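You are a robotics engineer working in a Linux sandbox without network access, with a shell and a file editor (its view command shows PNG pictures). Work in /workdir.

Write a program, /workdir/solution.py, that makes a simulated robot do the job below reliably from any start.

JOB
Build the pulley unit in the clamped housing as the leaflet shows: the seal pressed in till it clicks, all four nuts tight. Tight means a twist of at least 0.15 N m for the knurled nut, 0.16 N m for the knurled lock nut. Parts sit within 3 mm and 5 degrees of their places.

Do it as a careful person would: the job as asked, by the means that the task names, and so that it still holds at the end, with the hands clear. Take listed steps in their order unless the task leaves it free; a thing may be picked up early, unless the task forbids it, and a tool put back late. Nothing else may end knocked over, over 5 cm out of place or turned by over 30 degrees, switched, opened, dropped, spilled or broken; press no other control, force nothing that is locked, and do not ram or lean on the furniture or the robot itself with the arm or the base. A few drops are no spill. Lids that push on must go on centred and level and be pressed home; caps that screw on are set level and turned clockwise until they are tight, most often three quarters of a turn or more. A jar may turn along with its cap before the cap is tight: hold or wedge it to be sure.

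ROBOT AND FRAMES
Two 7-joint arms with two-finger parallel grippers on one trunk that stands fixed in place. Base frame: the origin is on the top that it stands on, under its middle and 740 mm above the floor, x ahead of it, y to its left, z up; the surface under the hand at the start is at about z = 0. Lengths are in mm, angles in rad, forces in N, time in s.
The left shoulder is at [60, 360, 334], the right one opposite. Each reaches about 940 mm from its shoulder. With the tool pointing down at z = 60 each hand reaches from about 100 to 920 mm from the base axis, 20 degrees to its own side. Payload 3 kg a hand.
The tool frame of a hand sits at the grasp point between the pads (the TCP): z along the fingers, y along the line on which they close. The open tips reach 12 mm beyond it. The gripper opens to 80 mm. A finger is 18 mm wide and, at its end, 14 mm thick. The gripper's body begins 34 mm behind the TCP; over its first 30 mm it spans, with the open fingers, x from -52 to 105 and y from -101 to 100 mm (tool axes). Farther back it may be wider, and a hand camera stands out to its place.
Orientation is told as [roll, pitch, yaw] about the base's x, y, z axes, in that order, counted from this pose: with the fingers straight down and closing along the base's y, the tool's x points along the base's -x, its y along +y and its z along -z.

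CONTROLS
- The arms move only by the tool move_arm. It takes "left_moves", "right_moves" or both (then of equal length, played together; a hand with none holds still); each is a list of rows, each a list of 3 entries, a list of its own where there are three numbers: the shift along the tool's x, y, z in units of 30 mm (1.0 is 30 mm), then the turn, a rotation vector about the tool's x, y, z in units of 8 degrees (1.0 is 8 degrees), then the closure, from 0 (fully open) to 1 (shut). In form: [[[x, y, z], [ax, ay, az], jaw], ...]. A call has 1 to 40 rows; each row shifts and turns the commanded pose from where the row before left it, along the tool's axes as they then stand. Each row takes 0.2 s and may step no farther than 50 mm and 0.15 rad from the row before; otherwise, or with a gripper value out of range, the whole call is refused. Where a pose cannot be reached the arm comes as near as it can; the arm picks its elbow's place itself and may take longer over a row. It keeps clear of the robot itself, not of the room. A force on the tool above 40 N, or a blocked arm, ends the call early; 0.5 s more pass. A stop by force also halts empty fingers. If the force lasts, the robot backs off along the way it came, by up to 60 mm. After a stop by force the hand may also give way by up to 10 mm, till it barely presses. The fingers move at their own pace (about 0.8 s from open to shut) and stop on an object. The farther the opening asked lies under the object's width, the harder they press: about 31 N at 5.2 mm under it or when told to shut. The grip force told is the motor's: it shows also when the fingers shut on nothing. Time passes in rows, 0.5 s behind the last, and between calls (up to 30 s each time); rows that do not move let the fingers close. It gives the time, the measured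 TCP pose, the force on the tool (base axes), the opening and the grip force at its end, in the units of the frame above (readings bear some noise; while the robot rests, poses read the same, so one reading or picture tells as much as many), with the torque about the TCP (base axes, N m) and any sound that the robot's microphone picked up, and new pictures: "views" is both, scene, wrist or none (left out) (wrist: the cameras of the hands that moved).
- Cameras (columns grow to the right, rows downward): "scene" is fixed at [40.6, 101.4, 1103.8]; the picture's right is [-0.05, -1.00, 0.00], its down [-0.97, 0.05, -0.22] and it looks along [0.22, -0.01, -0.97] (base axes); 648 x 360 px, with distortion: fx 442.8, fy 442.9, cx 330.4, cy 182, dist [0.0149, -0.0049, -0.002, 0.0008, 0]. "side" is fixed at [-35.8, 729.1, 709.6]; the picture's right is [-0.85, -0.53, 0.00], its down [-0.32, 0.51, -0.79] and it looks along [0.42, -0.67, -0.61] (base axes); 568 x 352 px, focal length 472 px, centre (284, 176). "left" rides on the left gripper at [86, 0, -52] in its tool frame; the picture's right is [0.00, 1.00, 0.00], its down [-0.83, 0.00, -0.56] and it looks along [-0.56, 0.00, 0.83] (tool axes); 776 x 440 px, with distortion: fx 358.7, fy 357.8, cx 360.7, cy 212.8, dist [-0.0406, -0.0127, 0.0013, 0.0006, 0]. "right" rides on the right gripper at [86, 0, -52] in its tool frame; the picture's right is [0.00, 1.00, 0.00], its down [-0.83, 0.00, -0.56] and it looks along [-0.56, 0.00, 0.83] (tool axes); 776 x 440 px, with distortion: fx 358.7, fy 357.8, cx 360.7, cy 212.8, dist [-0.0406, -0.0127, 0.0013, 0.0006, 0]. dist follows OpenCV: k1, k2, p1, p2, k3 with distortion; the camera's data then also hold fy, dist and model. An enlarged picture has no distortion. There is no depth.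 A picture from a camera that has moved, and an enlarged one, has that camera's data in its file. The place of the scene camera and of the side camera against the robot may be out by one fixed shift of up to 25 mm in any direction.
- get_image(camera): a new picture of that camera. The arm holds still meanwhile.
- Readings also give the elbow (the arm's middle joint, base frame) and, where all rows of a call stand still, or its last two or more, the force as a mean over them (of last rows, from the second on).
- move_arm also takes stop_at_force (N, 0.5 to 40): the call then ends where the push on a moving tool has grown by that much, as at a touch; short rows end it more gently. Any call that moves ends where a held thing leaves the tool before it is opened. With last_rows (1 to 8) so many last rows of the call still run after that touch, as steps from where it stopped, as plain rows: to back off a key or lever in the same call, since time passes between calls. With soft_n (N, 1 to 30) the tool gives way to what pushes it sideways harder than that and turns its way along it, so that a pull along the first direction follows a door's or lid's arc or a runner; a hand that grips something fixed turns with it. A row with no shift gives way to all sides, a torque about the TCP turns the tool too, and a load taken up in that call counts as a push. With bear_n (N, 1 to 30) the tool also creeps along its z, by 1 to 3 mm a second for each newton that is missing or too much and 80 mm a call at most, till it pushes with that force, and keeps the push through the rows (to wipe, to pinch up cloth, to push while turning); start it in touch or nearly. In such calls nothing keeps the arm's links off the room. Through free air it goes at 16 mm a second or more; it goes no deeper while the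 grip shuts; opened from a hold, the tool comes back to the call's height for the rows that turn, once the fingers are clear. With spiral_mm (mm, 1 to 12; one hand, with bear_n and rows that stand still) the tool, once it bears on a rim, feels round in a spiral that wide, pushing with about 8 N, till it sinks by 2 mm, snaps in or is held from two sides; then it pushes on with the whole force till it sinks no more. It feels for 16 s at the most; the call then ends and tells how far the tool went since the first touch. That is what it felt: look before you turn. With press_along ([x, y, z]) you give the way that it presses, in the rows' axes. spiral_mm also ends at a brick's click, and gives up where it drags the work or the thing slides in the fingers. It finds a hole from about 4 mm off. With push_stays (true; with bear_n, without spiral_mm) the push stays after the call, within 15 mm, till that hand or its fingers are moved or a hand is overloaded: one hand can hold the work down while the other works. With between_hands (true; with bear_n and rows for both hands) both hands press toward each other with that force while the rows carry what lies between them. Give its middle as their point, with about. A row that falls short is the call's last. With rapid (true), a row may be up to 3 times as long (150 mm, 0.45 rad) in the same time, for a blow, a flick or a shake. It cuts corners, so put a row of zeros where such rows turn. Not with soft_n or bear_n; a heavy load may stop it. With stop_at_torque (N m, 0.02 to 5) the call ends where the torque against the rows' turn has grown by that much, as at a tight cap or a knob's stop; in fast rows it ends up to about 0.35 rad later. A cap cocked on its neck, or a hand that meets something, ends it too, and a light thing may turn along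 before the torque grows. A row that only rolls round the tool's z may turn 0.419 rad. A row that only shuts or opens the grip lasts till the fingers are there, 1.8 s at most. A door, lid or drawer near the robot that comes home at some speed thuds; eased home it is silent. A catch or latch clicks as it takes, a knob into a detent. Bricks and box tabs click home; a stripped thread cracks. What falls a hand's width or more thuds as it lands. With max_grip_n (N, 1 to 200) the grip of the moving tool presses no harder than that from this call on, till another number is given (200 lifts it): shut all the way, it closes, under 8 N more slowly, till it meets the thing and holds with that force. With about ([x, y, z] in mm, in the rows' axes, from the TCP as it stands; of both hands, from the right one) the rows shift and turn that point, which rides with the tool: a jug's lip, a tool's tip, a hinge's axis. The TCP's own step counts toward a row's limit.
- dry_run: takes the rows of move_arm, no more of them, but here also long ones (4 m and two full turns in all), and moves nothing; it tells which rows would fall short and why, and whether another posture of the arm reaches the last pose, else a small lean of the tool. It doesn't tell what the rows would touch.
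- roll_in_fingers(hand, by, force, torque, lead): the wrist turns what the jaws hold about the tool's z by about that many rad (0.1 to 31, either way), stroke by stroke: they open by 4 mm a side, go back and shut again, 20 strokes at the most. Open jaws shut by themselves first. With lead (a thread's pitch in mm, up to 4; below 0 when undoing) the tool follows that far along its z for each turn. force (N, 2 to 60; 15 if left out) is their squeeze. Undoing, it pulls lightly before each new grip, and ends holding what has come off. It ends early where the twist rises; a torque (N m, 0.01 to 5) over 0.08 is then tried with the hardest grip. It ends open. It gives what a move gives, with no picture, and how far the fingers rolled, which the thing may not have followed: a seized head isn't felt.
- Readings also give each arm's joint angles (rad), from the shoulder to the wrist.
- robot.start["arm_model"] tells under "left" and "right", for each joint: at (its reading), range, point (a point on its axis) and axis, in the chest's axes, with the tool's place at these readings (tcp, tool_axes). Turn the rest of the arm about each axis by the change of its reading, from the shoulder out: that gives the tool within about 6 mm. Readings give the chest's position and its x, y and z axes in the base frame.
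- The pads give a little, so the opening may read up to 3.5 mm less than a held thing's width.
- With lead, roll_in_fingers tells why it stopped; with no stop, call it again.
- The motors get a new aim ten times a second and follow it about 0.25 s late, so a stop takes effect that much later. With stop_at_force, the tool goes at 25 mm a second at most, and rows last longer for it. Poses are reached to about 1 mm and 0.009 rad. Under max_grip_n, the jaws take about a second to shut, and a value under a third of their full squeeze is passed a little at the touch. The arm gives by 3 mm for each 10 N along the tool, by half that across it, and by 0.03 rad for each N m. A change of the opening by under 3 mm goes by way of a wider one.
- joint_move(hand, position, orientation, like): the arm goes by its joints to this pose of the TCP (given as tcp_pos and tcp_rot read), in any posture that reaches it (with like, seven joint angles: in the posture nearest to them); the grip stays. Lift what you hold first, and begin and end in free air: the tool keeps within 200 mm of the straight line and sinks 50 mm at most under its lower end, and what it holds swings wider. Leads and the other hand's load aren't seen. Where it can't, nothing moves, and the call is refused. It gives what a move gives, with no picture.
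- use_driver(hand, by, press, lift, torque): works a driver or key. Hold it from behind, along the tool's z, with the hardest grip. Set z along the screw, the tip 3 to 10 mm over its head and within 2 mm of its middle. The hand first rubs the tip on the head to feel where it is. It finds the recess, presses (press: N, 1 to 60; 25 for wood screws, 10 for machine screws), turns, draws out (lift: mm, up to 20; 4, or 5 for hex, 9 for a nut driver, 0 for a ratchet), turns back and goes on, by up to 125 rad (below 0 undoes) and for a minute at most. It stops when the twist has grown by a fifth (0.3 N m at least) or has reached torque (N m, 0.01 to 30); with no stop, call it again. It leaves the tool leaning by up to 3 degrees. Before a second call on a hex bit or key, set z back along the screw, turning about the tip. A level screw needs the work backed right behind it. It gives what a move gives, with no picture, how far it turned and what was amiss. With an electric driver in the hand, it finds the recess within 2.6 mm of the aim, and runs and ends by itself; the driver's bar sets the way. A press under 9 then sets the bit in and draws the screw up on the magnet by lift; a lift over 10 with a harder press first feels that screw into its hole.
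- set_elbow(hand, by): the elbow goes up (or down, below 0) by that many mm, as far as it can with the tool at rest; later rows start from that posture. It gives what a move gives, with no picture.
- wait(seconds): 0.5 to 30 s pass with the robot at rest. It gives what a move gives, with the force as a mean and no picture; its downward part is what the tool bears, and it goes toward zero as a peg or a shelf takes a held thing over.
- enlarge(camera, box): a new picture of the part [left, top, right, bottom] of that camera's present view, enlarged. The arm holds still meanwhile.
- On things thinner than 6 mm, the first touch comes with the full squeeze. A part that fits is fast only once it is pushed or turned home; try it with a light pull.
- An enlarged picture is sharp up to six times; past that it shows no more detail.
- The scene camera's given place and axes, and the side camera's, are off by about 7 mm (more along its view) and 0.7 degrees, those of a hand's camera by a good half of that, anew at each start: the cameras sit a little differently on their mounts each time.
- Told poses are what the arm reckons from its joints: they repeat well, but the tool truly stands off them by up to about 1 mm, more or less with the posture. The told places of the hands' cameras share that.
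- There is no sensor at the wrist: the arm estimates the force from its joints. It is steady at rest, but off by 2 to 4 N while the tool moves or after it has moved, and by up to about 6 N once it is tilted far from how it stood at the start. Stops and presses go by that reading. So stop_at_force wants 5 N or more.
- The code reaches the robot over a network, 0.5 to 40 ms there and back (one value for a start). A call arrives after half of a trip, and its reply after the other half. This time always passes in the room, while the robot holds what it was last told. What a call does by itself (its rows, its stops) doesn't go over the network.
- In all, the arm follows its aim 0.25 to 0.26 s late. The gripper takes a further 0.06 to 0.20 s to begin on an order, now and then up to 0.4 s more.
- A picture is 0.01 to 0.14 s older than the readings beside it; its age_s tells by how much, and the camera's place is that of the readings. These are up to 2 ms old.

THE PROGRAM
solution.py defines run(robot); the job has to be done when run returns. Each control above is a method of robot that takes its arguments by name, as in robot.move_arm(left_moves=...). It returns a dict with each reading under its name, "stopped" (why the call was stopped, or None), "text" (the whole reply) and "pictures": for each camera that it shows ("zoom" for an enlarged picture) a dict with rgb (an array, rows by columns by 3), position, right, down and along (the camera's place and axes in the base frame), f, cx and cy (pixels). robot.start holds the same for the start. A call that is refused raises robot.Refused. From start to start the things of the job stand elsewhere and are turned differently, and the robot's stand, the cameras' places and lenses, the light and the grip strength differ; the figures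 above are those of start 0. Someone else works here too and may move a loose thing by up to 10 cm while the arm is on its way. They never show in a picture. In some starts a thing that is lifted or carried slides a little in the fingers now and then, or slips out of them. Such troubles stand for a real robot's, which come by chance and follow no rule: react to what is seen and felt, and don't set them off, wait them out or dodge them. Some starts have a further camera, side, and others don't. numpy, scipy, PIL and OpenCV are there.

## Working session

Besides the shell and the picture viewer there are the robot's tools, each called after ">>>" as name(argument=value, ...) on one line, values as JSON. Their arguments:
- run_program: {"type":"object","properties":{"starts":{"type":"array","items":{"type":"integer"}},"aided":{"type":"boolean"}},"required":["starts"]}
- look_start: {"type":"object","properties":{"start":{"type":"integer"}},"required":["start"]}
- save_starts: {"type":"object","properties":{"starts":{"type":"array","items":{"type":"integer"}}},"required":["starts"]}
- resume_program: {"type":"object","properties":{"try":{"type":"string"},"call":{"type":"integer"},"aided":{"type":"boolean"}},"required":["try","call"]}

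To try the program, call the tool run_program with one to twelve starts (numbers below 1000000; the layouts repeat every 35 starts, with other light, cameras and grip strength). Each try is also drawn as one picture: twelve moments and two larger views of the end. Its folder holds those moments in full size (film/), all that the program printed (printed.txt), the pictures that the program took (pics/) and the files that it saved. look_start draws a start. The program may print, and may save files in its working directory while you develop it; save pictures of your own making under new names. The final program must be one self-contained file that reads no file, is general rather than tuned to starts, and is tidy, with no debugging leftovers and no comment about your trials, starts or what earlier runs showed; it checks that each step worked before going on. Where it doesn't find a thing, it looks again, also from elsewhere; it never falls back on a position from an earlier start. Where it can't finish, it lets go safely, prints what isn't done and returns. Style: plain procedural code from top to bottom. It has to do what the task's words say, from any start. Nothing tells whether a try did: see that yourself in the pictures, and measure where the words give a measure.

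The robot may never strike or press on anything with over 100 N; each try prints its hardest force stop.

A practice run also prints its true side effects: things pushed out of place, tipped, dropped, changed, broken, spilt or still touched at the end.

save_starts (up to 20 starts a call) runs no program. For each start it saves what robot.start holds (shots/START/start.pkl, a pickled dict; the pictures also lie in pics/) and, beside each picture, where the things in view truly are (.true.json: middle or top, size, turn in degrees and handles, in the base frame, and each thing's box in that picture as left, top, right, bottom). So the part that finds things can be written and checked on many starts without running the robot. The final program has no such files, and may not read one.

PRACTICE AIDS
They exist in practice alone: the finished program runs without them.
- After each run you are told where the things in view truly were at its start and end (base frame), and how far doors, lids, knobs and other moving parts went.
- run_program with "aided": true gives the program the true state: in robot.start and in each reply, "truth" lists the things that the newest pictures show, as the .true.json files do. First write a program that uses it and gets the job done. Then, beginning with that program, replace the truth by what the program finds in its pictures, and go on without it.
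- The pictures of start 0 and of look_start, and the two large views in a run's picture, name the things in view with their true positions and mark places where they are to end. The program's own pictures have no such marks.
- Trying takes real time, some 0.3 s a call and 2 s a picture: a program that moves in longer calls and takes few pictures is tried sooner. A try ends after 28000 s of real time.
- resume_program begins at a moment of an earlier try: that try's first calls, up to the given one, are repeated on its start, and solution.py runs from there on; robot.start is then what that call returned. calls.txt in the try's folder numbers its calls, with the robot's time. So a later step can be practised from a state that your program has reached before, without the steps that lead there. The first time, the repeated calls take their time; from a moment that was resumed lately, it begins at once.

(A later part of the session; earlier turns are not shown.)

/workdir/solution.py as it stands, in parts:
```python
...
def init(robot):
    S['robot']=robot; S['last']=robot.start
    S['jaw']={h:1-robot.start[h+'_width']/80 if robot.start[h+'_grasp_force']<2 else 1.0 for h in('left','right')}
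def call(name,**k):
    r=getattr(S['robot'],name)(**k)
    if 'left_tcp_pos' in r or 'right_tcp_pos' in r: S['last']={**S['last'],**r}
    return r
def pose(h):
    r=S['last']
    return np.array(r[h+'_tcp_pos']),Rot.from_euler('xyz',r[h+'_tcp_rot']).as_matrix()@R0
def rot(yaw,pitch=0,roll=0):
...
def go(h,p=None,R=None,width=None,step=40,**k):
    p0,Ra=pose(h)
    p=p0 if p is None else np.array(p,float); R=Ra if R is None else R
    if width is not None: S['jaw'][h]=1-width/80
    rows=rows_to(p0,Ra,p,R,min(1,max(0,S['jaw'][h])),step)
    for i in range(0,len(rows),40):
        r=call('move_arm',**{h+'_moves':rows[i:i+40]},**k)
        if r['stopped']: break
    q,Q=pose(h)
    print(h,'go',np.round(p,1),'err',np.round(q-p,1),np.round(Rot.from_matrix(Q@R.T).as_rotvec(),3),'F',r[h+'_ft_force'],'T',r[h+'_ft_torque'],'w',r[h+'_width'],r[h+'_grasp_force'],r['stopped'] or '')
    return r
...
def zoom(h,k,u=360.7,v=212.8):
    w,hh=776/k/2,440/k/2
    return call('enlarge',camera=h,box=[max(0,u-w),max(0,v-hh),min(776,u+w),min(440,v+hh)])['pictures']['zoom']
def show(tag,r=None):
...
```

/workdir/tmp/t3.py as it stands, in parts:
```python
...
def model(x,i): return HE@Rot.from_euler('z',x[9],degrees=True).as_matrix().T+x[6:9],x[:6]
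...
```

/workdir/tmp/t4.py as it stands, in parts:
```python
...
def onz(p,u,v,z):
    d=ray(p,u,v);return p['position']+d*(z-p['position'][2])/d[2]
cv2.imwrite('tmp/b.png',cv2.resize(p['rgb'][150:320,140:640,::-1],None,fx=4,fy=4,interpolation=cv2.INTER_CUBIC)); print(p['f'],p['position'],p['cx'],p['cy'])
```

```bash
cd /workdir; cat > dev/core.py <<'E'
import numpy as np, cv2, pickle, time
from scipy.spatial.transform import Rotation
HANDS=('left','right')
DOWN=np.diag([-1.,1,-1])
UP=np.array([0,0,1.])
rig={}
def unit(v): return v/np.linalg.norm(v)
def turn_z(a): return Rotation.from_euler('z',a).as_matrix()
def upright(yaw,pitch=0.): return Rotation.from_euler('xyz',[0,pitch,yaw]).as_matrix()@DOWN
def pose(h):
    r=rig['read']; return np.array(r[h+'_tcp_pos']),Rotation.from_euler('xyz',r[h+'_tcp_rot']).as_matrix()@DOWN
def axes(p): return np.array([p['right'],p['down'],p['along']],float).T
def init(robot):
    rig.update(robot=robot,read=dict(robot.start),aim={},jaw={},mount={},fix={},house={})
    for h in HANDS:
        rig['aim'][h]=pose(h); rig['jaw'][h]=max(0,1-robot.start[h+'_width']/80) if robot.start[h+'_grasp_force']<2 else 1.
        rig['fix'][h]=np.zeros(6)
        pic=robot.start['pictures'].get(h) or robot.get_image(camera=h)['pictures'][h]
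        p,R=pose(h); rig['mount'][h]=(R.T@(pic['position']-p),R.T@axes(pic))
def act(name,**k):
    r=getattr(rig['robot'],name)(**k); rig['read'].update(r); return r
def say(tag,h,r=None):
    d=rig['read'];p,R=pose(h);a,A=rig['aim'][h]
    extra=[l for l in (r or {}).get('text','').split('\n') if not l.startswith(('left_','right_','chest','t:','left joints','right joints','stops so'))]
    print(f"{d['t']:.0f} {tag} {h[0]} p{p} rot{d[h+'_tcp_rot']} e{(p-a).round(1)} F{d[h+'_ft_force']} T{d[h+'_ft_torque']} w{d[h+'_width']}/{d[h+'_grasp_force']}",*extra)
def rows_to(start,goals,jaw,step=40,turn=.14):
    rows=[];p,R=start
    for q,Q in goals:
        rv=Rotation.from_matrix(R.T@Q).as_rotvec()
        lim=turn if np.hypot(*rv[:2])>1e-3 or np.linalg.norm(q-p)>1e-3 else turn*2.8
        n=max(1,int(np.ceil(max(np.linalg.norm(q-p)/step,np.linalg.norm(rv)/lim))))
        for i in range(n):
            rows.append([(R.T@(q-p)/n/30).tolist(),(rv/n/np.radians(8)).tolist(),jaw])
            R=R@Rotation.from_rotvec(rv/n).as_matrix()
        p,R=q,Q
    return rows
def move(h,p=None,R=None,width=None,step=40,turn=.14,rest=0,tag='mv',**k):
    a,A=rig['aim'][h]; goal=(a if p is None else np.array(p,float),A if R is None else R)
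    if width is not None: rig['jaw'][h]=float(1-width/80)
    rows=rows_to((a,A),[goal],rig['jaw'][h],step,turn)+[[[0,0,0],[0,0,0],rig['jaw'][h]]]*rest
    for i in range(0,len(rows),40):
        r=act('move_arm',**{h+'_moves':rows[i:i+40]},**k)
        if r['stopped']: break
    rig['aim'][h]=goal
    say(tag,h,r)
    if r['stopped'] or 'short' in r['text']: rig['aim'][h]=pose(h)
    elif 'bear_n' in k or 'soft_n' in k:
        p,R=pose(h); rig['aim'][h]=(p+R[:,2]*.3*k.get('bear_n',0),R)
    return r
def camera(h):
    p,R=pose(h);c,C=rig['mount'][h]
    return dict(at=p+R@c,axes=R@C,f=358.7,cx=360.7,cy=212.8,hand=h)
def project(pic,X,fix=None):
    fix=rig['fix'].get(pic['hand'],np.zeros(6)) if fix is None else fix
    q=((X-pic['at'])@pic['axes']-fix[:3])@Rotation.from_rotvec(fix[3:]/100).as_matrix().T
    return q[...,:2]/np.maximum(q[...,2:],1)*pic['f']+[pic['cx']-.5,pic['cy']-.5]
def prepare(raw,h):
    img=cv2.GaussianBlur(np.sqrt(raw['rgb'].astype(np.float32)+4)*16,(0,0),.8)
    return dict(at=np.array(raw['position'],float),axes=axes(raw),f=raw['f'],cx=raw['cx'],cy=raw['cy'],hand=h,rgb=raw['rgb'],img=img)
def shoot(h,X=None,margin=10):
    box=[0,0,776,440]
    if X is not None:
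        uv=project(camera(h),np.reshape(X,(-1,3)));lo,hi=uv.min(0)-margin,uv.max(0)+margin
        size=np.array([776,440.]);half=size/2*np.clip(((hi-lo)/size).max(),1/6,1)
        mid=np.clip((lo+hi)/2,half,size-half);box=[int(v) for v in np.r_[mid-half,mid+half].round()]
    return prepare(act('enlarge',camera=h,box=box)['pictures']['zoom'],h)
def circle(r,z,x=0,y=0,n=None):
    n=n or int(np.clip(r*4,12,90));a=np.arange(n)*2*np.pi/n
    return np.c_[x+r*np.cos(a),y+r*np.sin(a),np.full(n,z),-np.sin(a),np.cos(a),0*a]
def outline(corners,n):
    c=np.array(corners,float);t=(np.arange(n)[:,None]+.5)/n
    return np.vstack([np.c_[a+t*(b-a),np.tile(unit(b-a),(n,1))] for a,b in zip(c,np.roll(c,-1,0))])
def placed(m,p,R): return np.c_[m[:,:3]@R.T+p,m[:,3:]@R.T]
STUDS=np.array([[50*np.cos(a),50*np.sin(a),0] for a in np.radians([0,120,240])])
HOUSING=np.vstack([circle(36,88),circle(28,88),circle(58,34.8),outline([[70,95,22],[-70,95,22],[-70,-95,22],[70,-95,22]],20)]
  +[circle(r,z,x,y) for x,y,_ in STUDS for r,z in((2,109),(7,88))]+[circle(6,24.2,x,y) for x in(-55,55) for y in(-80,80)]
  +[outline([[7.6*np.cos(a),y+7.6*np.sin(a),47.7] for a in np.radians(range(0,360,60))],3) for y in(-68,68)])
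def rings(z,*rs): return np.vstack([circle(r,z) for r in rs])
MODEL=dict(bearing=rings(15,25,22.8,16.8,13.8),spacer=rings(16,16,13.8),nut=rings(12,9.2,4.1),seal=rings(10,20.3,17.1),sleeve=rings(36,15.1,13.6),
 pulley=rings(20,28.2,13.75),lock=rings(14,15.2,9.2),holder=rings(16,35.3,13.9),
 cover=np.vstack([rings(24,26,22.5),circle(36,12),circle(16.7,14.5)]+[circle(r,12,x,y) for x,y,_ in STUDS for r in(10.4,4.6)]),
 shaft=np.vstack([circle(6.5,146),circle(12.5,122.5),circle(16,24)]))
def edge_offsets(pic,uv,n,reach):
    im=pic['img'];s=np.arange(-reach-1,reach+1.01,.5);t=np.c_[-n[:,1],n[:,0]];pr=0
    for k in(-2,0,2):
        q=(uv[:,None]+n[:,None]*s[None,:,None]+k*t[:,None]).astype(np.float32)
        pr=pr+cv2.remap(im,q[...,0],q[...,1],cv2.INTER_LINEAR,borderMode=cv2.BORDER_REPLICATE)/3
    g=np.linalg.norm(pr[:,2:]-pr[:,:-2],axis=2);s=s[1:-1]
    pk=(g[:,1:-1]>=g[:,2:])&(g[:,1:-1]>g[:,:-2])
    sc=np.where(pk,np.minimum(g[:,1:-1],15)*np.exp(-.5*(s[1:-1]/(reach*.6))**2),0)
    i=sc.argmax(1)+1;j=np.arange(len(uv));a,b,c=g[j,i-1],g[j,i],g[j,i+1]
    off=s[i]+.25*(a-c)/np.minimum(a-2*b+c,-1e-6)
    ok=(sc.max(1)>0)&(b>3)&(uv>3).all(1)&(uv<np.array(im.shape[1::-1])-4).all(1)
    return np.clip(off,-reach,reach),ok*np.minimum(b/10,1)
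def fit(pics,model,x0,sig,reaches=(8,6,4,3,2,2)):
    x=np.array(x0,float);sig=np.array(sig,float)
    for reach in reaches:
        obs=[]
        for i,p in enumerate(pics):
            E,c=model(x,i);uv=project(p,E[:,:3],c);t=project(p,E[:,:3]+.1*E[:,3:],c)-uv;t/=np.linalg.norm(t,axis=1)[:,None]+1e-12
            n=np.c_[t[:,1],-t[:,0]];off,w=edge_offsets(p,uv,n,reach);obs.append((uv+n*off[:,None],n,w))
        def res(x):
            out=[]
            for i,p in enumerate(pics):
                E,c=model(x,i);out.append(((project(p,E[:,:3],c)-obs[i][0])*obs[i][1]).sum(1))
            return np.concatenate(out)
        W=np.concatenate([o[2] for o in obs]);r=res(x)
        J=np.stack([(res(x+1e-3*e)-r)/1e-3 for e in np.eye(len(x))],1);d=np.zeros(len(x))
        for it in range(8):
            w=W/(1+((r+J@d)/(reach/4))**2)**2
            d=np.linalg.solve(J.T@(J*w[:,None])+np.diag(1/sig**2),-J.T@(w*r)-(x-x0)/sig**2)
        x+=d
    return x,float(np.mean((W>0)&(abs(res(x))<1)))
def top_view(pic,z,centre,n,step,key='img'):
    ax=(np.arange(2*n+1)-n)*step
    X=np.stack(np.broadcast_arrays(centre[0]+ax[:,None],centre[1]+ax[None],z),-1)
    uv=project(pic,X).astype(np.float32)
    return cv2.remap(pic[key],uv[...,0],uv[...,1],cv2.INTER_LINEAR,borderMode=cv2.BORDER_REPLICATE),(uv>2).all(2)&(uv<np.array(pic['img'].shape[1::-1])-3).all(2)
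def edge_field(pic,z,centre,n,step):
    im,ok=top_view(pic,z,centre,n,step);im=cv2.GaussianBlur(im,(0,0),.8)
    t=((cv2.Sobel(im,cv2.CV_32F,0,1)+1j*cv2.Sobel(im,cv2.CV_32F,1,0))**2).sum(2)/64
    t=ok*t/(abs(t)+4)
    return t.real.astype(np.float32),t.imag.astype(np.float32)
def search(pic,m,centre,reach,step,yaws=(0,)):
    k=int(np.linalg.norm(m[:,:2],axis=1).max()/step)+2;n=int(reach/step);best=(-1,)
    F={z:edge_field(pic,z+centre[2],centre,n+k,step) for z in np.unique(m[:,2])}
    for yaw in yaws:
        e=placed(m,0,turn_z(yaw));score=0
        for z,f in F.items():
            s=e[m[:,2]==z];K=np.zeros((2*k+1,2*k+1),complex)
            np.add.at(K,tuple((s[:,:2]/step+k).round().astype(int).T),-(s[:,3]+1j*s[:,4])**2/len(m))
            score=score+cv2.matchTemplate(f[0],K.real.astype(np.float32),cv2.TM_CCORR)+cv2.matchTemplate(f[1],K.imag.astype(np.float32),cv2.TM_CCORR)
        i=np.unravel_index(score.argmax(),score.shape)
        if score[i]>best[0]: best=(float(score[i]),np.r_[(np.array(i)-n)*step,0]+centre,yaw)
    return best
def draw(pic,E,name,c=None,k=2):
    im=cv2.resize(pic['rgb'][:,:,::-1],None,fx=k,fy=k,interpolation=cv2.INTER_CUBIC)
    for u,v in project(pic,E[:,:3],c):
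        if abs(u)+abs(v)<1e4: cv2.circle(im,(int(((u+.5)*k-.5)*16),int(((v+.5)*k-.5)*16)),20,(0,255,0),-1,cv2.LINE_AA,4)
    if name: cv2.imwrite(name,im)
    return im
def calibrate(h,H):
    pics=[];s=-1 if h=='left' else 1
    for yaw,pitch,z in[(0,.6,230),(90,0,190),(180,0,190),(170,.6,230),(0,0,190)]:
        R=upright(s*np.radians(yaw),pitch);move(h,H+[0,0,z]+(R@[-1,0,0])*[45,45,0]*(pitch>0),R,rest=2,tag='cal')
        pics.append(shoot(h,placed(HOUSING,H,np.eye(3))[:,:3]))
        if len(pics)==1: sc,H,_=search(pics[0],HOUSING,H,50,1.);print('house',sc,H)
    x,q=fit(pics,lambda x,i:(placed(HOUSING,x[6:9],turn_z(x[9]/100)),x[:6]),np.r_[np.zeros(6),H,0],[3,3,3,.5,.5,.5,3,3,.5,1],(20,16,12,8,6,4,3,2,2))
    print('cal',h,x.round(2).tolist(),q);rig['fix'][h]=x[:6];rig['house'][h]=x[6:9]
def locate(h,kind,at,reach=15,zsig=.3,name=None):
    m=MODEL[kind];at=np.array(at,float);top=m[m[:,2]>m[:,2].max()-25]
    pic=shoot(h,np.vstack([top[:,:3]+at+d for d in reach*np.array([[1,1,0],[1,-1,0],[-1,1,0],[-1,-1,0]])*.7]),3)
    sc,p,yaw=search(pic,m,at,reach,.4,np.radians(np.arange(-60,60,2)) if kind=='cover' else(0,))
    x,q=fit([pic],lambda x,i:(placed(m,x[:3],turn_z(x[3]/100)),None),np.r_[p,yaw*100],[1,1,zsig,2 if kind=='cover' else .001],(6,4,3,2,2))
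    print('locate',kind,round(sc,2),x.round(2),round(q,2))
    if name: draw(pic,placed(m,x[:3],turn_z(x[3]/100)),name)
    return x[:3],x[3]/100
E
cat > dev/mk.sh <<'E'
#!/bin/bash
cat /workdir/dev/core.py - > /workdir/solution.py
E
cat > dev/last.sh <<'E'
#!/bin/bash
D=$(ls -d /workdir/runs/* | tail -1); echo $D; cat $D/printed.txt
E
chmod +x dev/*.sh
dev/mk.sh <<'E'
def run(robot):
    init(robot)
    T={}
    for t in robot.start['truth']: T.setdefault(t['name'],[]).append(np.array(t['centre'])*[1,1,0])
    sc,H,_=search(prepare(robot.start['pictures']['scene'],'scene'),HOUSING,np.array([320,0,0.]),300,3.); print(sc,H)
    move('left',[450,350,350]); move('right',[450,-300,350])
    calibrate('right',H); move('right',[400,-350,300],upright(.5))
    calibrate('left',H)
    h='left';c=T['shaft'][0]
    move(h,c+[0,0,230],upright(-1.2),rest=2)
    c,_=locate(h,'shaft',c,name='shaft.png')
    move(h,c+[0,0,118],width=50,rest=2); shoot(h)
    move(h,width=0)
    move(h,c+[0,0,240],rest=2); shoot(h)
    H=rig['house'][h]
    move(h,H+[0,0,240],rest=2); shoot(h)
    move(h,H+[0,0,146],rest=2); shoot(h)
    move(h,H+[0,0,120],step=1,stop_at_force=5,tag='touch')
    for i in range(10):
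        move(h,R=turn_z(-.17)@rig['aim'][h][1],turn=.02,bear_n=6,tag='turn')
    shoot(h)
E
```

```text
(no output)
```

>>> run_program(starts=[8], aided=true)

```text
start 8: the program ran to its end; ended at 65 s after 46 calls; force stops 0; side effects: bu shaft is still touched; picture: runs/008_start8/film.png
truly, at the start (base frame, mm): shaft middle [280.0, 221.0, 73.0], turned -74.0 degrees; ball bearing middle [536.0, 224.0, 8.0], turned 85.0 degrees; ball bearing middle [325.0, 94.0, 8.0], turned 14.0 degrees; brass spacer middle [444.0, 246.0, 8.0], turned 104.0 degrees; blue cover middle [218.0, -214.0, 12.0], turned -27.0 degrees; black sleeve middle [321.0, -357.0, 18.0], turned -118.0 degrees; belt pulley middle [143.0, 90.0, 10.0], turned 113.0 degrees; knurled nut middle [496.0, -468.0, 6.0], turned -42.0 degrees; knurled nut middle [429.0, -252.0, 6.0], turned 65.0 degrees; knurled nut middle [322.0, -266.0, 6.0], turned -109.0 degrees; shaft seal middle [410.0, -366.0, 5.0], turned 26.0 degrees; knurled lock nut middle [402.0, -460.0, 7.0], turned -3.0 degrees; leaflet middle [583.0, -91.0, 133.0], turned -87.0 degrees; shaft holder middle [420.0, 99.0, 8.0], turned -90.0 degrees
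truly, at the end (base frame, mm): shaft middle [315.0, -76.0, 85.0], turned -93.0 degrees; ball bearing middle [536.0, 224.0, 8.0], turned 85.0 degrees; ball bearing middle [325.0, 94.0, 8.0], turned 14.0 degrees; brass spacer middle [444.0, 246.0, 8.0], turned 104.0 degrees; blue cover middle [218.0, -214.0, 12.0], turned -27.0 degrees; black sleeve middle [321.0, -357.0, 18.0], turned -118.0 degrees; belt pulley middle [143.0, 90.0, 10.0], turned 113.0 degrees; knurled nut middle [496.0, -468.0, 6.0], turned -42.0 degrees; knurled nut middle [429.0, -252.0, 6.0], turned 65.0 degrees; knurled nut middle [322.0, -266.0, 6.0], turned -109.0 degrees; shaft seal middle [410.0, -366.0, 5.0], turned 26.0 degrees; knurled lock nut middle [402.0, -460.0, 7.0], turned -3.0 degrees; shaft holder middle [420.0, 99.0, 8.0], turned -90.0 degrees; leaflet middle [583.0, -91.0, 133.0], turned -87.0 degrees
 F[-0.9, 0.4, 0.8] T[-0.2, 0.0, -0.03] w80.0/0.0
cal left [1.35, 0.22, -6.97, 0.24, -0.36, -0.15, 314.56, -76.79, 0.38, 0.21] 0.7794019933554818
40 mv l p[279.2 220.3 229.9] rot[-0.002, -0.005, -1.199] e[-0.8 -0.7 -0.1] F[-0.4, -2.0, -0.7] T[0.11, -0.05, -0.04] w80.0/0.2
locate shaft 0.32 [ 2.8008e+02  2.2090e+02  5.0000e-02 -0.0000e+00] 0.24
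41 mv l p[279.5 220.4 118.4] rot[-0.002, -0.005, -1.199] e[-0.6 -0.5  0.4] F[0.7, 1.6, -1.7] T[-0.24, 0.02, 0.06] w49.9/0.1
43 mv l p[279.5 220.5 118.4] rot[-0.002, -0.005, -1.199] e[-0.6 -0.4  0.4] F[1.4, 0.8, -0.8] T[-0.16, 0.04, 0.07] w24.6/34.5
44 mv l p[279.9 220.9 240.2] rot[0.0, 0.002, -1.199] e[-0.2  0.   0.2] F[-0.5, -0.6, -6.7] T[-0.01, -0.07, -0.2] w24.6/34.1
47 mv l p[314.4 -76.7 240.3] rot[0.0, 0.0, -1.199] e[-0.2  0.1 -0.1] F[-0.1, -0.4, -6.0] T[-0.15, 0.13, -0.05] w24.6/33.3
49 mv l p[314.1 -77.2 146.6] rot[0.0, 0.0, -1.199] e[-0.5 -0.4  0.2] F[-0.2, 0.3, -5.4] T[-0.14, -0.03, -0.05] w24.6/34.7
52 touch l p[314.8 -77.1 138.2] rot[0.002, 0.0, -1.199] e[ 0.2 -0.3 17.8] F[0.2, -1.2, -4.4] T[0.03, -0.04, 0.15] w24.6/34.1 stopped in row 11 (left hand): the force on the tool changed by as much as was asked; the commanded pose now lies on the row's line, as far along as the tool got
53 turn l p[314.9 -77.5 136.7] rot[0.0, 0.0, -1.368] e[ 0.1 -0.4 -1.5] F[-1.1, -0.6, -0.9] T[-0.15, 0.03, -0.09] w24.6/33.9
54 turn l p[314.8 -77.4 133.9] rot[0.004, 0.0, -1.524] e[-0.1  0.1 -1. ] F[-0.3, -0.6, -0.5] T[0.0, -0.05, 0.37] w24.6/33.8
56 turn l p[314.4 -77.1 133.7] rot[0.004, -0.002, -1.707] e[-0.4  0.3  1.6] F[2.5, -0.4, -1.2] T[0.05, -0.1, 0.1] w24.6/33.9
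57 turn l p[314.7 -76.9 131.6] rot[0.002, -0.002, -1.866] e[ 0.3  0.2 -0.3] F[-0.6, -0.5, 0.4] T[-0.07, 0.08, 0.37] w24.6/34.1
58 turn l p[314.6 -77.  130.9] rot[0.002, -0.002, -2.045] e[-0.1 -0.1  1.1] F[-0.1, 0.2, -1.0] T[-0.16, -0.29, 0.1] w24.6/34.1
60 turn l p[314.7 -76.9 130.9] rot[0.0, -0.004, -2.212] e[0.1 0.1 1.8] F[-1.8, 0.8, -0.2] T[-0.19, -0.11, 0.33] w24.8/33.8
61 turn l p[314.2 -77.  130.7] rot[0.002, -0.002, -2.388] e[-0.5 -0.1  1.6] F[-1.1, 1.1, 0.0] T[-0.31, -0.07, 0.11] w24.6/33.8
62 turn l p[314.5 -76.8 130.6] rot[0.0, -0.002, -2.553] e[0.3 0.2 1.7] F[-0.2, 0.9, -0.8] T[-0.44, 0.08, 0.26] w24.8/33.5
64 turn l p[314.4 -76.7 130.5] rot[-0.002, -0.002, -2.726] e[-0.1  0.1  1.7] F[0.0, 0.6, 3.1] T[-0.03, 0.18, 0.2] w24.5/34.5
65 turn l p[314.3 -76.9 130.4] rot[-0.003, -0.005, -2.895] e[-0.1 -0.2  1.7] F[-1.7, 2.8, 0.0] T[-0.01, 0.01, 0.13] w24.8/33.9
```

```bash
cd /workdir; dev/last.sh | head -32; D=$(ls -d runs/* | tail -1); ls $D $D/pics
```

```text
/workdir/runs/008_start8
0.5591949820518494 [314. -66.   0.]
1 mv l p[449.9 350.4 350.3] rot[-0.004, 0.0, 0.0] e[-0.1  0.4  0.3] F[0.9, -1.9, 0.0] T[0.01, 0.12, 0.03] w80.0/0.0
3 mv r p[ 449.4 -300.5  349.9] rot[0.003, 0.0, 0.0] e[-0.6 -0.5 -0.1] F[0.7, -0.2, -0.8] T[-0.02, 0.2, 0.28] w80.0/0.0
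5 cal r p[351.2 -65.8 229.3] rot[-0.004, 0.6, -0.002] e[ 0.1  0.2 -0.7] F[2.0, -0.8, -1.5] T[0.31, 0.47, 0.63] w80.0/0.1
house 0.6774157881736755 [312. -80.   0.]
9 cal r p[311.4 -79.4 189.2] rot[0.003, 0.003, 1.569] e[-0.6  0.6 -0.8] F[0.1, -0.7, -0.3] T[0.21, 0.01, 0.08] w80.0/0.1
11 cal r p[312.4 -79.6 189.1] rot[0.002, -0.002, 3.14] e[ 0.4  0.4 -0.9] F[0.4, -0.6, -1.4] T[0.22, 0.07, 0.31] w80.0/0.0
13 cal r p[275.5 -73.1 229.3] rot[0.003, 0.599, 2.967] e[ 0.1  0.5 -0.7] F[0.0, -0.7, -0.1] T[0.41, -0.21, -0.05] w80.0/0.1
18 cal r p[311.8 -79.4 189.7] rot[0.0, 0.005, -0.004] e[-0.2  0.6 -0.3] F[-0.1, -0.7, -0.2] T[0.07, 0.12, 0.0] w80.0/0.0
cal right [1.43, 1.72, -0.59, 0.13, -0.45, 0.73, 314.31, -77.49, 0.01, -0.47] 0.718936877076412
20 mv r p[ 398.8 -349.4  299.6] rot[0.004, -0.003, 0.499] e[-1.2  0.6 -0.4] F[0.9, -0.3, -0.3] T[0.22, 0.28, 0.22] w80.0/0.0
24 cal l p[351.3 -66.8 230.8] rot[-0.001, 0.599, -0.002] e[ 0.2 -0.8  0.8] F[0.8, 0.9, -1.1] T[-0.22, 0.2, 0.02] w80.0/0.1
house 0.6016191244125366 [313. -79.   0.]
27 cal l p[313.  -79.6 190.8] rot[0.003, 0.0, -1.571] e[ 0.  -0.6  0.8] F[0.7, 0.8, 0.2] T[-0.1, 0.14, -0.04] w80.0/0.0
29 cal l p[313.6 -80.1 190.7] rot[0.004, 0.0, -3.138] e[ 0.6 -1.1  0.7] F[-0.8, -1.4, -0.7] T[0.07, 0.02, -0.02] w80.0/0.0
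31 cal l p[276.7 -86.5 230.1] rot[0.005, 0.604, -2.964] e[ 0.3 -1.1  0.1] F[0.5, -1.7, -1.9] T[0.1, -0.03, 0.18] w80.0/0.0
36 cal l p[314.1 -79.6 191. ] rot[-0.004, -0.004, 0.002] e[ 1.1 -0.6  1. ] F[-0.9, 0.4, 0.8] T[-0.2, 0.0, -0.03] w80.0/0.0
cal left [1.35, 0.22, -6.97, 0.24, -0.36, -0.15, 314.56, -76.79, 0.38, 0.21] 0.7794019933554818
40 mv l p[279.2 220.3 229.9] rot[-0.002, -0.005, -1.199] e[-0.8 -0.7 -0.1] F[-0.4, -2.0, -0.7] T[0.11, -0.05, -0.04] w80.0/0.2
locate shaft 0.32 [ 2.8008e+02  2.2090e+02  5.0000e-02 -0.0000e+00] 0.24
41 mv l p[279.5 220.4 118.4] rot[-0.002, -0.005, -1.199] e[-0.6 -0.5  0.4] F[0.7, 1.6, -1.7] T[-0.24, 0.02, 0.06] w49.9/0.1
43 mv l p[279.5 220.5 118.4] rot[-0.002, -0.005, -1.199] e[-0.6 -0.4  0.4] F[1.4, 0.8, -0.8] T[-0.16, 0.04, 0.07] w24.6/34.5
44 mv l p[279.9 220.9 240.2] rot[0.0, 0.002, -1.199] e[-0.2  0.   0.2] F[-0.5, -0.6, -6.7] T[-0.01, -0.07, -0.2] w24.6/34.1
47 mv l p[314.4 -76.7 240.3] rot[0.0, 0.0, -1.199] e[-0.2  0.1 -0.1] F[-0.1, -0.4, -6.0] T[-0.15, 0.13, -0.05] w24.6/33.3
49 mv l p[314.1 -77.2 146.6] rot[0.0, 0.0, -1.199] e[-0.5 -0.4  0.2] F[-0.2, 0.3, -5.4] T[-0.14, -0.03, -0.05] w24.6/34.7
52 touch l p[314.8 -77.1 138.2] rot[0.002, 0.0, -1.199] e[ 0.2 -0.3 17.8] F[0.2, -1.2, -4.4] T[0.03, -0.04, 0.15] w24.6/34.1 stopped in row 11 (left hand): the force on the tool changed by as much as was asked; the commanded pose now lies on the row's line, as far along as the tool got
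53 turn l p[314.9 -77.5 136.7] rot[0.0, 0.0, -1.368] e[ 0.1 -0.4 -1.5] F[-1.1, -0.6, -0.9] T[-0.15, 0.03, -0.09] w24.6/33.9
54 turn l p[314.8 -77.4 133.9] rot[0.004, 0.0, -1.524] e[-0.1  0.1 -1. ] F[-0.3, -0.6, -0.5] T[0.0, -0.05, 0.37] w24.6/33.8
56 turn l p[314.4 -77.1 133.7] rot[0.004, -0.002, -1.707] e[-0.4  0.3  1.6] F[2.5, -0.4, -1.2] T[0.05, -0.1, 0.1] w24.6/33.9
57 turn l p[314.7 -76.9 131.6] rot[0.002, -0.002, -1.866] e[ 0.3  0.2 -0.3] F[-0.6, -0.5, 0.4] T[-0.07, 0.08, 0.37] w24.6/34.1
58 turn l p[314.6 -77.  130.9] rot[0.002, -0.002, -2.045] e[-0.1 -0.1  1.1] F[-0.1, 0.2, -1.0] T[-0.16, -0.29, 0.1] w24.6/34.1
runs/008_start8:
calls.txt
film
film.png
pics
printed.txt
shaft.png
solution.py

runs/008_start8/pics:
000_left.json
000_left.png
000_right.json
000_right.png
000_scene.json
000_scene.png
000_side.json
000_side.png
005_zoom.json
005_zoom.png
007_zoom.json
007_zoom.png
010_zoom.json
010_zoom.png
012_zoom.json
012_zoom.png
015_zoom.json
015_zoom.png
019_zoom.json
019_zoom.png
021_zoom.json
021_zoom.png
024_zoom.json
024_zoom.png
026_zoom.json
026_zoom.png
029_zoom.json
029_zoom.png
031_zoom.json
031_zoom.png
033_zoom.json
033_zoom.png
037_zoom.json
037_zoom.png
040_zoom.json
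040_zoom.png
042_zoom.json
042_zoom.png
057_zoom.json
057_zoom.png
```

```bash
cd /workdir; tail -8 runs/008_start8/calls.txt; cat >> dev/core.py <<'E'
def in_hand(h,kind,guess,name=None):
    """pose of the held part: origin in the base frame and its axes"""
    m=MODEL[kind];p,R=pose(h);at=p+guess
    pic=shoot(h,m[:,:3]+at,25)
    sc,c,yaw=search(pic,m,at,5,.2,np.radians(np.arange(-60,60,2)) if kind=='cover' else(0,))
    top=m[:,2].max()
    def md(x,i):
        Q=Rotation.from_rotvec([x[3]/100,x[4]/100,0]).as_matrix()@turn_z(x[5]/100);return placed(m,x[:3]-Q[:,2]*top,Q),None
    x,q=fit([pic],md,np.r_[c+top*UP,0,0,yaw*100],[1,1,1,3,3,2 if kind=='cover' else .001],(10,8,6,4,3,2,2))
    print('in hand',kind,round(sc,2),'top',(x[:3]-p).round(2),x[3:].round(2),round(q,2))
    if name: draw(pic,md(x,0)[0],name)
    return x[:3]-top*UP-p,x[5]/100
def tip(h,name=None):
    H=rig['house'][h];m=np.vstack([circle(6.5,158),circle(12.5,134.5)])
    pic=shoot(h,m[:,:3]+H,20);sc,c,_=search(pic,m,H,4,.2)
    x,q=fit([pic],lambda x,i:(placed(m,x,np.eye(3)),None),c,[1,1,.3],(6,4,3,2,2))
    print('tip',sc,(x-H).round(2),q)
    if name: draw(pic,placed(m,x,np.eye(3)),name)
    return x
HEIGHT=dict(bearing=15,spacer=16,nut=12,seal=10,sleeve=36,pulley=20,lock=14,cover=24)
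WIDE=dict(bearing=52,spacer=33,nut=20,seal=42,sleeve=31,pulley=58,lock=32,cover=52)
def pick(h,kind,c,yaw,zg,tag):
    p,R=pose(h)
    move(h,[p[0],p[1],max(p[2],230)]);move(h,c+[0,0,230],upright(yaw),width=80);move(h,c+[0,0,100],rest=2)
    c,a=locate(h,kind,c,name=tag+'_loc.png')
    if kind=='cover': print('cover yaw',a)
    move(h,c*[1,1,0]+[0,0,zg],width=min(80,WIDE[kind]+20),rest=2)
    move(h,width=0,tag='grip')
    move(h,c*[1,1,0]+[0,0,230],rest=2)
    return in_hand(h,kind,np.array([0,0,-zg]),tag+'_hand.png')
def state8(robot):
    init(robot)
    rig['fix']['left']=np.array([1.35,.22,-6.97,.24,-.36,-.15]);rig['house']['left']=np.array([314.56,-76.79,.38])
    rig['fix']['right']=np.array([1.43,1.72,-.59,.13,-.45,.73]);rig['house']['right']=np.array([314.31,-77.49,.01])
    T=dict(bearing=[[536,224],[325,94]],spacer=[[444,246]],cover=[[218,-214]],sleeve=[[321,-357]],pulley=[[143,90]],nut=[[496,-468],[429,-252],[322,-266]],seal=[[410,-366]],lock=[[402,-460]])
    return {k:[np.r_[a,0.] for a in v] for k,v in T.items()}
E
dev/mk.sh <<'E'
def run(robot):
    T=state8(robot);h='left';H=rig['house'][h]
    move(h,width=50); move(h,H+[0,0,230],upright(-1.2),rest=2); tip(h,'tip0.png')
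    for kind,i,zg in[('bearing',0,17),('spacer',0,18),('bearing',1,17)]:
        o,_=pick(h,kind,T[kind][i],-1.57,zg,kind+str(i))
        move(h,(H-o)*[1,1,0]+[0,0,230]); move(h,H-o+[0,0,162],rest=2); shoot(h,H+[[30,30,130],[-30,-30,180]])
        move(h,H-o+[0,0,138],step=5)
        move(h,H*[1,1,0]-o*[1,1,0]+[0,0,126],step=2,stop_at_force=8,tag='down'); shoot(h)
        move(h,width=WIDE[kind]+12,rest=3,tag='open'); shoot(h)
        move(h,H+[0,0,200],rest=2); tip(h,f'tip{kind}{i}.png');shoot(h,H+[[50,50,60],[-50,-50,160]])
E
```

```text
39 57.0 s move_arm
40 58.4 s move_arm
41 59.7 s move_arm
42 61.0 s move_arm
43 62.4 s move_arm
44 63.7 s move_arm
45 65.0 s move_arm
46 65.1 s enlarge
```

>>> resume_program(try="runs/008_start8", call=42)

```text
start 8: the program ran to its end; ended at 132 s after 62 calls; force stops 0; side effects: none; picture: runs/009_start8/film.png
truly, at the start (base frame, mm): shaft middle [280.0, 221.0, 73.0], turned -74.0 degrees; ball bearing middle [536.0, 224.0, 8.0], turned 85.0 degrees; ball bearing middle [325.0, 94.0, 8.0], turned 14.0 degrees; brass spacer middle [444.0, 246.0, 8.0], turned 104.0 degrees; blue cover middle [218.0, -214.0, 12.0], turned -27.0 degrees; black sleeve middle [321.0, -357.0, 18.0], turned -118.0 degrees; belt pulley middle [143.0, 90.0, 10.0], turned 113.0 degrees; knurled nut middle [496.0, -468.0, 6.0], turned -42.0 degrees; knurled nut middle [429.0, -252.0, 6.0], turned 65.0 degrees; knurled nut middle [322.0, -266.0, 6.0], turned -109.0 degrees; shaft seal middle [410.0, -366.0, 5.0], turned 26.0 degrees; knurled lock nut middle [402.0, -460.0, 7.0], turned -3.0 degrees; leaflet middle [583.0, -91.0, 133.0], turned -87.0 degrees; shaft holder middle [420.0, 99.0, 8.0], turned -90.0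 degrees
truly, at the end (base frame, mm): shaft middle [315.0, -76.0, 85.0], turned -92.0 degrees; ball bearing middle [315.0, -76.0, 44.0], turned 86.0 degrees; ball bearing middle [315.0, -76.0, 75.0], turned 14.0 degrees; brass spacer middle [315.0, -76.0, 59.0], turned 102.0 degrees; blue cover middle [218.0, -214.0, 12.0], turned -27.0 degrees; black sleeve middle [321.0, -357.0, 18.0], turned -118.0 degrees; belt pulley middle [143.0, 90.0, 10.0], turned 113.0 degrees; knurled nut middle [496.0, -468.0, 6.0], turned -42.0 degrees; knurled nut middle [429.0, -252.0, 6.0], turned 65.0 degrees; knurled nut middle [322.0, -266.0, 6.0], turned -109.0 degrees; shaft seal middle [410.0, -366.0, 5.0], turned 26.0 degrees; knurled lock nut middle [402.0, -460.0, 7.0], turned -3.0 degrees; shaft holder middle [420.0, 99.0, 8.0], turned -90.0 degrees; leaflet middle [583.0, -91.0, 133.0], turned -87.0 degrees
rot[-0.002, -0.002, -1.574] e[ 0.1  0.5 -2.3] F[-0.5, 1.1, -0.6] T[-0.1, -0.03, 0.07] w31.8/34.2
102 mv l p[316.7 -71.2 178.5] rot[-0.002, 0.0, -1.572] e[ 1.   1.4 -2.4] F[0.2, 0.2, -0.8] T[-0.14, 0.1, -0.01] w31.8/34.1
104 mv l p[316.3 -71.9 154.8] rot[-0.002, -0.002, -1.572] e[ 0.6  0.7 -2.1] F[-0.3, 0.1, 2.0] T[-0.13, 0.03, 0.08] w31.8/33.9
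108 down l p[315.8 -73.4 125.1] rot[0.0, -0.003, -1.574] e[ 0.1 -0.8 -0.9] F[-1.4, -5.0, 3.8] T[-0.11, 0.06, 0.05] w31.8/34.7
110 open l p[315.7 -73.7 124.9] rot[-0.002, 0.0, -1.573] e[ 0.  -1.1 -1.1] F[-0.2, 0.0, 0.2] T[-0.06, 0.02, 0.02] w44.8/0.1
112 mv l p[315.5 -76.  198.2] rot[-0.002, 0.0, -1.573] e[ 0.9  0.8 -2.2] F[0.1, -1.6, -2.3] T[0.09, -0.07, 0.04] w44.8/0.0
tip 0.319537490606308 [-0.1   1.35 -0.05] 0.34210526315789475
113 mv l p[316.5 -75.4 228.1] rot[-0.002, -0.002, -1.573] e[ 1.   0.6 -1.9] F[-1.1, -0.2, -2.2] T[-0.06, -0.02, -0.05] w44.8/0.1
114 mv l p[326.   94.8 227.9] rot[-0.002, -0.005, -1.575] e[ 1.   0.8 -2.1] F[-0.5, -2.0, -1.2] T[-0.01, -0.12, -0.11] w79.8/0.1
116 mv l p[325.9  94.1  98.2] rot[-0.001, 0.0, -1.573] e[ 0.9  0.1 -1.8] F[-0.4, 0.2, 0.4] T[-0.24, 0.06, -0.03] w79.8/0.0
locate bearing 0.88 [ 3.2492e+02  9.3580e+01 -1.9000e-01  0.0000e+00] 0.76
118 mv l p[325.5  94.6  14.9] rot[-0.001, 0.0, -1.573] e[ 0.6  1.  -2.1] F[0.6, -0.2, 0.4] T[0.04, 0.23, -0.01] w71.8/0.0
119 grip l p[325.4  94.6  14.9] rot[0.0, 0.0, -1.573] e[ 0.5  1.  -2.1] F[-0.1, -1.1, 0.2] T[0.07, 0.05, 0.0] w51.0/33.8
121 mv l p[325.6  94.7 227.7] rot[-0.001, 0.0, -1.573] e[ 0.7  1.1 -2.3] F[1.6, -0.2, -2.5] T[-0.04, 0.24, -0.11] w51.0/33.9
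in hand bearing 0.55 top [-0.56 -1.02 -0.09] [ 0.03  0.15 -0.  ] 0.93
123 mv l p[315.4 -75.1 228. ] rot[-0.001, -0.002, -1.573] e[ 0.3  0.7 -2. ] F[-1.1, -1.2, -1.4] T[0.03, 0.01, 0.02] w51.0/33.8
124 mv l p[315.6 -74.7 174.9] rot[-0.001, -0.002, -1.573] e[ 0.5  1.1 -2.6] F[-0.7, -0.2, -0.3] T[-0.05, 0.24, 0.11] w51.0/33.5
126 mv l p[315.1 -75.  151.2] rot[-0.001, 0.0, -1.573] e[-0.   0.8 -2.3] F[-0.2, 0.6, -0.5] T[-0.03, -0.06, 0.1] w51.0/33.5
129 down l p[315.1 -75.6 123.9] rot[-0.001, -0.002, -1.573] e[-0.   0.2 -2.1] F[-0.7, 1.5, 0.3] T[-0.23, -0.04, -0.02] w51.0/33.6
131 open l p[315.2 -75.7 123.9] rot[0.0, -0.002, -1.573] e[ 0.1  0.1 -2.1] F[-1.7, 0.8, 2.0] T[-0.16, -0.14, 0.01] w64.0/0.1
132 mv l p[315.4 -75.9 197.5] rot[-0.001, -0.002, -1.573] e[ 0.8  0.9 -2.9] F[-0.5, 0.6, -1.9] T[-0.26, 0.02, -0.09] w64.0/0.2
tip 0.34833627939224243 [ 0.13  1.11 -0.06] 0.34210526315789475
```

```bash
cd /workdir; dev/last.sh; D=$(ls -d runs/* | tail -1); ls $D $D/pics/*png
```

```text
/workdir/runs/009_start8
62 mv l p[313.9 -77.  131. ] rot[0.003, -0.001, -2.387] e[-0.2  0.2  0. ] F[-0.6, 0.8, -0.9] T[-0.35, 0.0, 0.02] w49.6/0.2
65 mv l p[315.2 -76.9 228.4] rot[-0.007, 0.0, -1.204] e[ 0.6 -0.1 -2. ] F[-0.9, 0.0, -1.2] T[-0.09, 0.02, -0.14] w49.6/0.1
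tip 0.34431326389312744 [-0.35  0.82 -0.02] 0.34210526315789475
66 mv l p[316.1 -76.7 228.2] rot[-0.007, 0.0, -1.206] e[ 0.9  0.2 -1.8] F[-1.8, -0.1, -2.5] T[-0.12, -0.09, -0.1] w49.6/0.0
69 mv l p[538.  224.  227.8] rot[-0.007, -0.004, -1.576] e[ 2.   0.  -2.2] F[-0.5, -0.7, -0.7] T[-0.1, 0.0, 0.08] w79.5/0.0
70 mv l p[537.1 223.7  97.3] rot[0.0, 0.0, -1.574] e[ 1.1 -0.3 -2.7] F[0.0, -0.5, 1.0] T[-0.13, 0.06, -0.05] w79.5/0.1
locate bearing 0.93 [ 5.3585e+02  2.2364e+02 -1.4000e-01  0.0000e+00] 0.86
72 mv l p[537.  223.1  14. ] rot[0.0, 0.0, -1.572] e[ 1.2 -0.5 -3. ] F[-0.2, 0.5, -0.6] T[-0.31, -0.02, 0.05] w71.5/0.1
74 grip l p[536.9 223.1  14. ] rot[-0.002, 0.0, -1.572] e[ 1.1 -0.5 -3. ] F[-0.2, -0.8, -0.3] T[-0.19, -0.03, 0.03] w51.4/34.2
76 mv l p[537.1 223.4 227.3] rot[-0.002, 0.0, -1.574] e[ 1.3 -0.2 -2.7] F[0.2, 0.0, -2.9] T[-0.12, 0.09, -0.12] w51.4/34.0
in hand bearing 0.52 top [-0.31 -0.83 -0.93] [ 2.74 -1.06 -0.  ] 0.26
78 mv l p[315.9 -75.8 227.6] rot[-0.002, 0.0, -1.574] e[ 1.   0.2 -2.4] F[0.1, -0.1, -2.3] T[-0.17, 0.12, -0.12] w51.4/34.0
80 mv l p[315.1 -75.1 175.9] rot[-0.002, 0.0, -1.574] e[ 0.2  0.9 -2.4] F[-0.7, -0.5, -0.6] T[-0.08, -0.02, -0.18] w51.4/33.5
81 mv l p[315.8 -75.2 151.9] rot[-0.002, 0.0, -1.574] e[ 0.9  0.8 -2.4] F[-0.7, -0.1, -1.3] T[-0.05, 0.05, -0.01] w51.4/34.2
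85 down l p[315.  -76.1 124.2] rot[-0.002, 0.0, -1.574] e[ 0.1 -0.1 -1.8] F[0.0, -0.7, 0.8] T[-0.03, 0.14, 0.1] w51.4/34.1
86 open l p[315.  -75.2 124.1] rot[-0.002, 0.0, -1.574] e[ 0.1  0.8 -1.9] F[0.0, -0.8, -0.5] T[-0.01, 0.04, 0.0] w64.3/0.1
88 mv l p[315.3 -75.9 197.9] rot[-0.002, 0.0, -1.574] e[ 0.7  0.9 -2.5] F[-0.1, 0.9, -2.1] T[-0.28, -0.04, -0.13] w64.3/0.0
tip 0.32620126008987427 [ 0.03  1.2  -0.04] 0.34210526315789475
89 mv l p[316.1 -74.9 227.5] rot[-0.002, -0.002, -1.573] e[ 0.8  1.  -2.5] F[-0.6, -0.1, -2.4] T[0.03, 0.02, -0.03] w64.3/0.0
91 mv l p[444.9 246.7 227.4] rot[-0.002, -0.002, -1.574] e[ 0.9  0.7 -2.6] F[-0.9, -1.8, -0.8] T[0.11, -0.14, -0.03] w80.0/0.1
93 mv l p[444.8 246.8  97.6] rot[-0.002, 0.0, -1.572] e[ 0.8  0.8 -2.4] F[-1.4, 0.3, 0.5] T[-0.11, -0.16, 0.02] w80.0/0.1
locate spacer 0.88 [ 4.4420e+02  2.4483e+02 -5.0000e-02  0.0000e+00] 0.83
95 mv l p[445.1 245.3  15. ] rot[0.0, 0.0, -1.572] e[ 0.9  0.5 -3. ] F[0.5, 0.8, 0.2] T[-0.19, 0.15, 0.07] w53.0/0.1
96 grip l p[445.2 245.3  14.9] rot[0.0, 0.0, -1.572] e[ 1.   0.5 -3.1] F[0.5, 0.6, -1.1] T[-0.17, 0.14, 0.08] w32.0/34.2
99 mv l p[445.1 245.9 227.2] rot[-0.002, 0.0, -1.572] e[ 0.9  1.1 -2.8] F[-0.9, -1.0, -1.7] T[0.03, 0.04, -0.09] w32.0/34.3
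in hand spacer 0.57 top [-1.1  -4.15 -2.48] [ 0.28 -1.59  0.  ] 0.34
101 mv l p[315.8 -72.1 227.7] rot[-0.002, -0.002, -1.574] e[ 0.1  0.5 -2.3] F[-0.5, 1.1, -0.6] T[-0.1, -0.03, 0.07] w31.8/34.2
102 mv l p[316.7 -71.2 178.5] rot[-0.002, 0.0, -1.572] e[ 1.   1.4 -2.4] F[0.2, 0.2, -0.8] T[-0.14, 0.1, -0.01] w31.8/34.1
104 mv l p[316.3 -71.9 154.8] rot[-0.002, -0.002, -1.572] e[ 0.6  0.7 -2.1] F[-0.3, 0.1, 2.0] T[-0.13, 0.03, 0.08] w31.8/33.9
108 down l p[315.8 -73.4 125.1] rot[0.0, -0.003, -1.574] e[ 0.1 -0.8 -0.9] F[-1.4, -5.0, 3.8] T[-0.11, 0.06, 0.05] w31.8/34.7
110 open l p[315.7 -73.7 124.9] rot[-0.002, 0.0, -1.573] e[ 0.  -1.1 -1.1] F[-0.2, 0.0, 0.2] T[-0.06, 0.02, 0.02] w44.8/0.1
112 mv l p[315.5 -76.  198.2] rot[-0.002, 0.0, -1.573] e[ 0.9  0.8 -2.2] F[0.1, -1.6, -2.3] T[0.09, -0.07, 0.04] w44.8/0.0
tip 0.319537490606308 [-0.1   1.35 -0.05] 0.34210526315789475
113 mv l p[316.5 -75.4 228.1] rot[-0.002, -0.002, -1.573] e[ 1.   0.6 -1.9] F[-1.1, -0.2, -2.2] T[-0.06, -0.02, -0.05] w44.8/0.1
114 mv l p[326.   94.8 227.9] rot[-0.002, -0.005, -1.575] e[ 1.   0.8 -2.1] F[-0.5, -2.0, -1.2] T[-0.01, -0.12, -0.11] w79.8/0.1
116 mv l p[325.9  94.1  98.2] rot[-0.001, 0.0, -1.573] e[ 0.9  0.1 -1.8] F[-0.4, 0.2, 0.4] T[-0.24, 0.06, -0.03] w79.8/0.0
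locate bearing 0.88 [ 3.2492e+02  9.3580e+01 -1.9000e-01  0.0000e+00] 0.76
118 mv l p[325.5  94.6  14.9] rot[-0.001, 0.0, -1.573] e[ 0.6  1.  -2.1] F[0.6, -0.2, 0.4] T[0.04, 0.23, -0.01] w71.8/0.0
119 grip l p[325.4  94.6  14.9] rot[0.0, 0.0, -1.573] e[ 0.5  1.  -2.1] F[-0.1, -1.1, 0.2] T[0.07, 0.05, 0.0] w51.0/33.8
121 mv l p[325.6  94.7 227.7] rot[-0.001, 0.0, -1.573] e[ 0.7  1.1 -2.3] F[1.6, -0.2, -2.5] T[-0.04, 0.24, -0.11] w51.0/33.9
in hand bearing 0.55 top [-0.56 -1.02 -0.09] [ 0.03  0.15 -0.  ] 0.93
123 mv l p[315.4 -75.1 228. ] rot[-0.001, -0.002, -1.573] e[ 0.3  0.7 -2. ] F[-1.1, -1.2, -1.4] T[0.03, 0.01, 0.02] w51.0/33.8
124 mv l p[315.6 -74.7 174.9] rot[-0.001, -0.002, -1.573] e[ 0.5  1.1 -2.6] F[-0.7, -0.2, -0.3] T[-0.05, 0.24, 0.11] w51.0/33.5
126 mv l p[315.1 -75.  151.2] rot[-0.001, 0.0, -1.573] e[-0.   0.8 -2.3] F[-0.2, 0.6, -0.5] T[-0.03, -0.06, 0.1] w51.0/33.5
129 down l p[315.1 -75.6 123.9] rot[-0.001, -0.002, -1.573] e[-0.   0.2 -2.1] F[-0.7, 1.5, 0.3] T[-0.23, -0.04, -0.02] w51.0/33.6
131 open l p[315.2 -75.7 123.9] rot[0.0, -0.002, -1.573] e[ 0.1  0.1 -2.1] F[-1.7, 0.8, 2.0] T[-0.16, -0.14, 0.01] w64.0/0.1
132 mv l p[315.4 -75.9 197.5] rot[-0.001, -0.002, -1.573] e[ 0.8  0.9 -2.9] F[-0.5, 0.6, -1.9] T[-0.26, 0.02, -0.09] w64.0/0.2
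tip 0.34833627939224243 [ 0.13  1.11 -0.06] 0.34210526315789475
runs/009_start8/pics/054_left.png
runs/009_start8/pics/055_right.png
runs/009_start8/pics/059_zoom.png
runs/009_start8/pics/064_zoom.png
runs/009_start8/pics/069_zoom.png
runs/009_start8/pics/072_zoom.png
runs/009_start8/pics/076_zoom.png
runs/009_start8/pics/079_zoom.png
runs/009_start8/pics/081_zoom.png
runs/009_start8/pics/082_zoom.png
runs/009_start8/pics/087_zoom.png
runs/009_start8/pics/092_zoom.png
runs/009_start8/pics/095_zoom.png
runs/009_start8/pics/099_zoom.png
runs/009_start8/pics/102_zoom.png
runs/009_start8/pics/104_zoom.png
runs/009_start8/pics/105_zoom.png
runs/009_start8/pics/109_zoom.png
runs/009_start8/pics/114_zoom.png
runs/009_start8/pics/118_zoom.png
runs/009_start8/pics/121_zoom.png
runs/009_start8/pics/123_zoom.png
runs/009_start8/pics/126_zoom.png
runs/009_start8/pics/127_zoom.png

runs/009_start8:
bearing0_hand.png
bearing0_loc.png
bearing1_hand.png
bearing1_loc.png
calls.txt
film
film.png
pics
printed.txt
solution.py
spacer0_hand.png
spacer0_loc.png
tip0.png
tipbearing0.png
tipbearing1.png
tipspacer0.png
```

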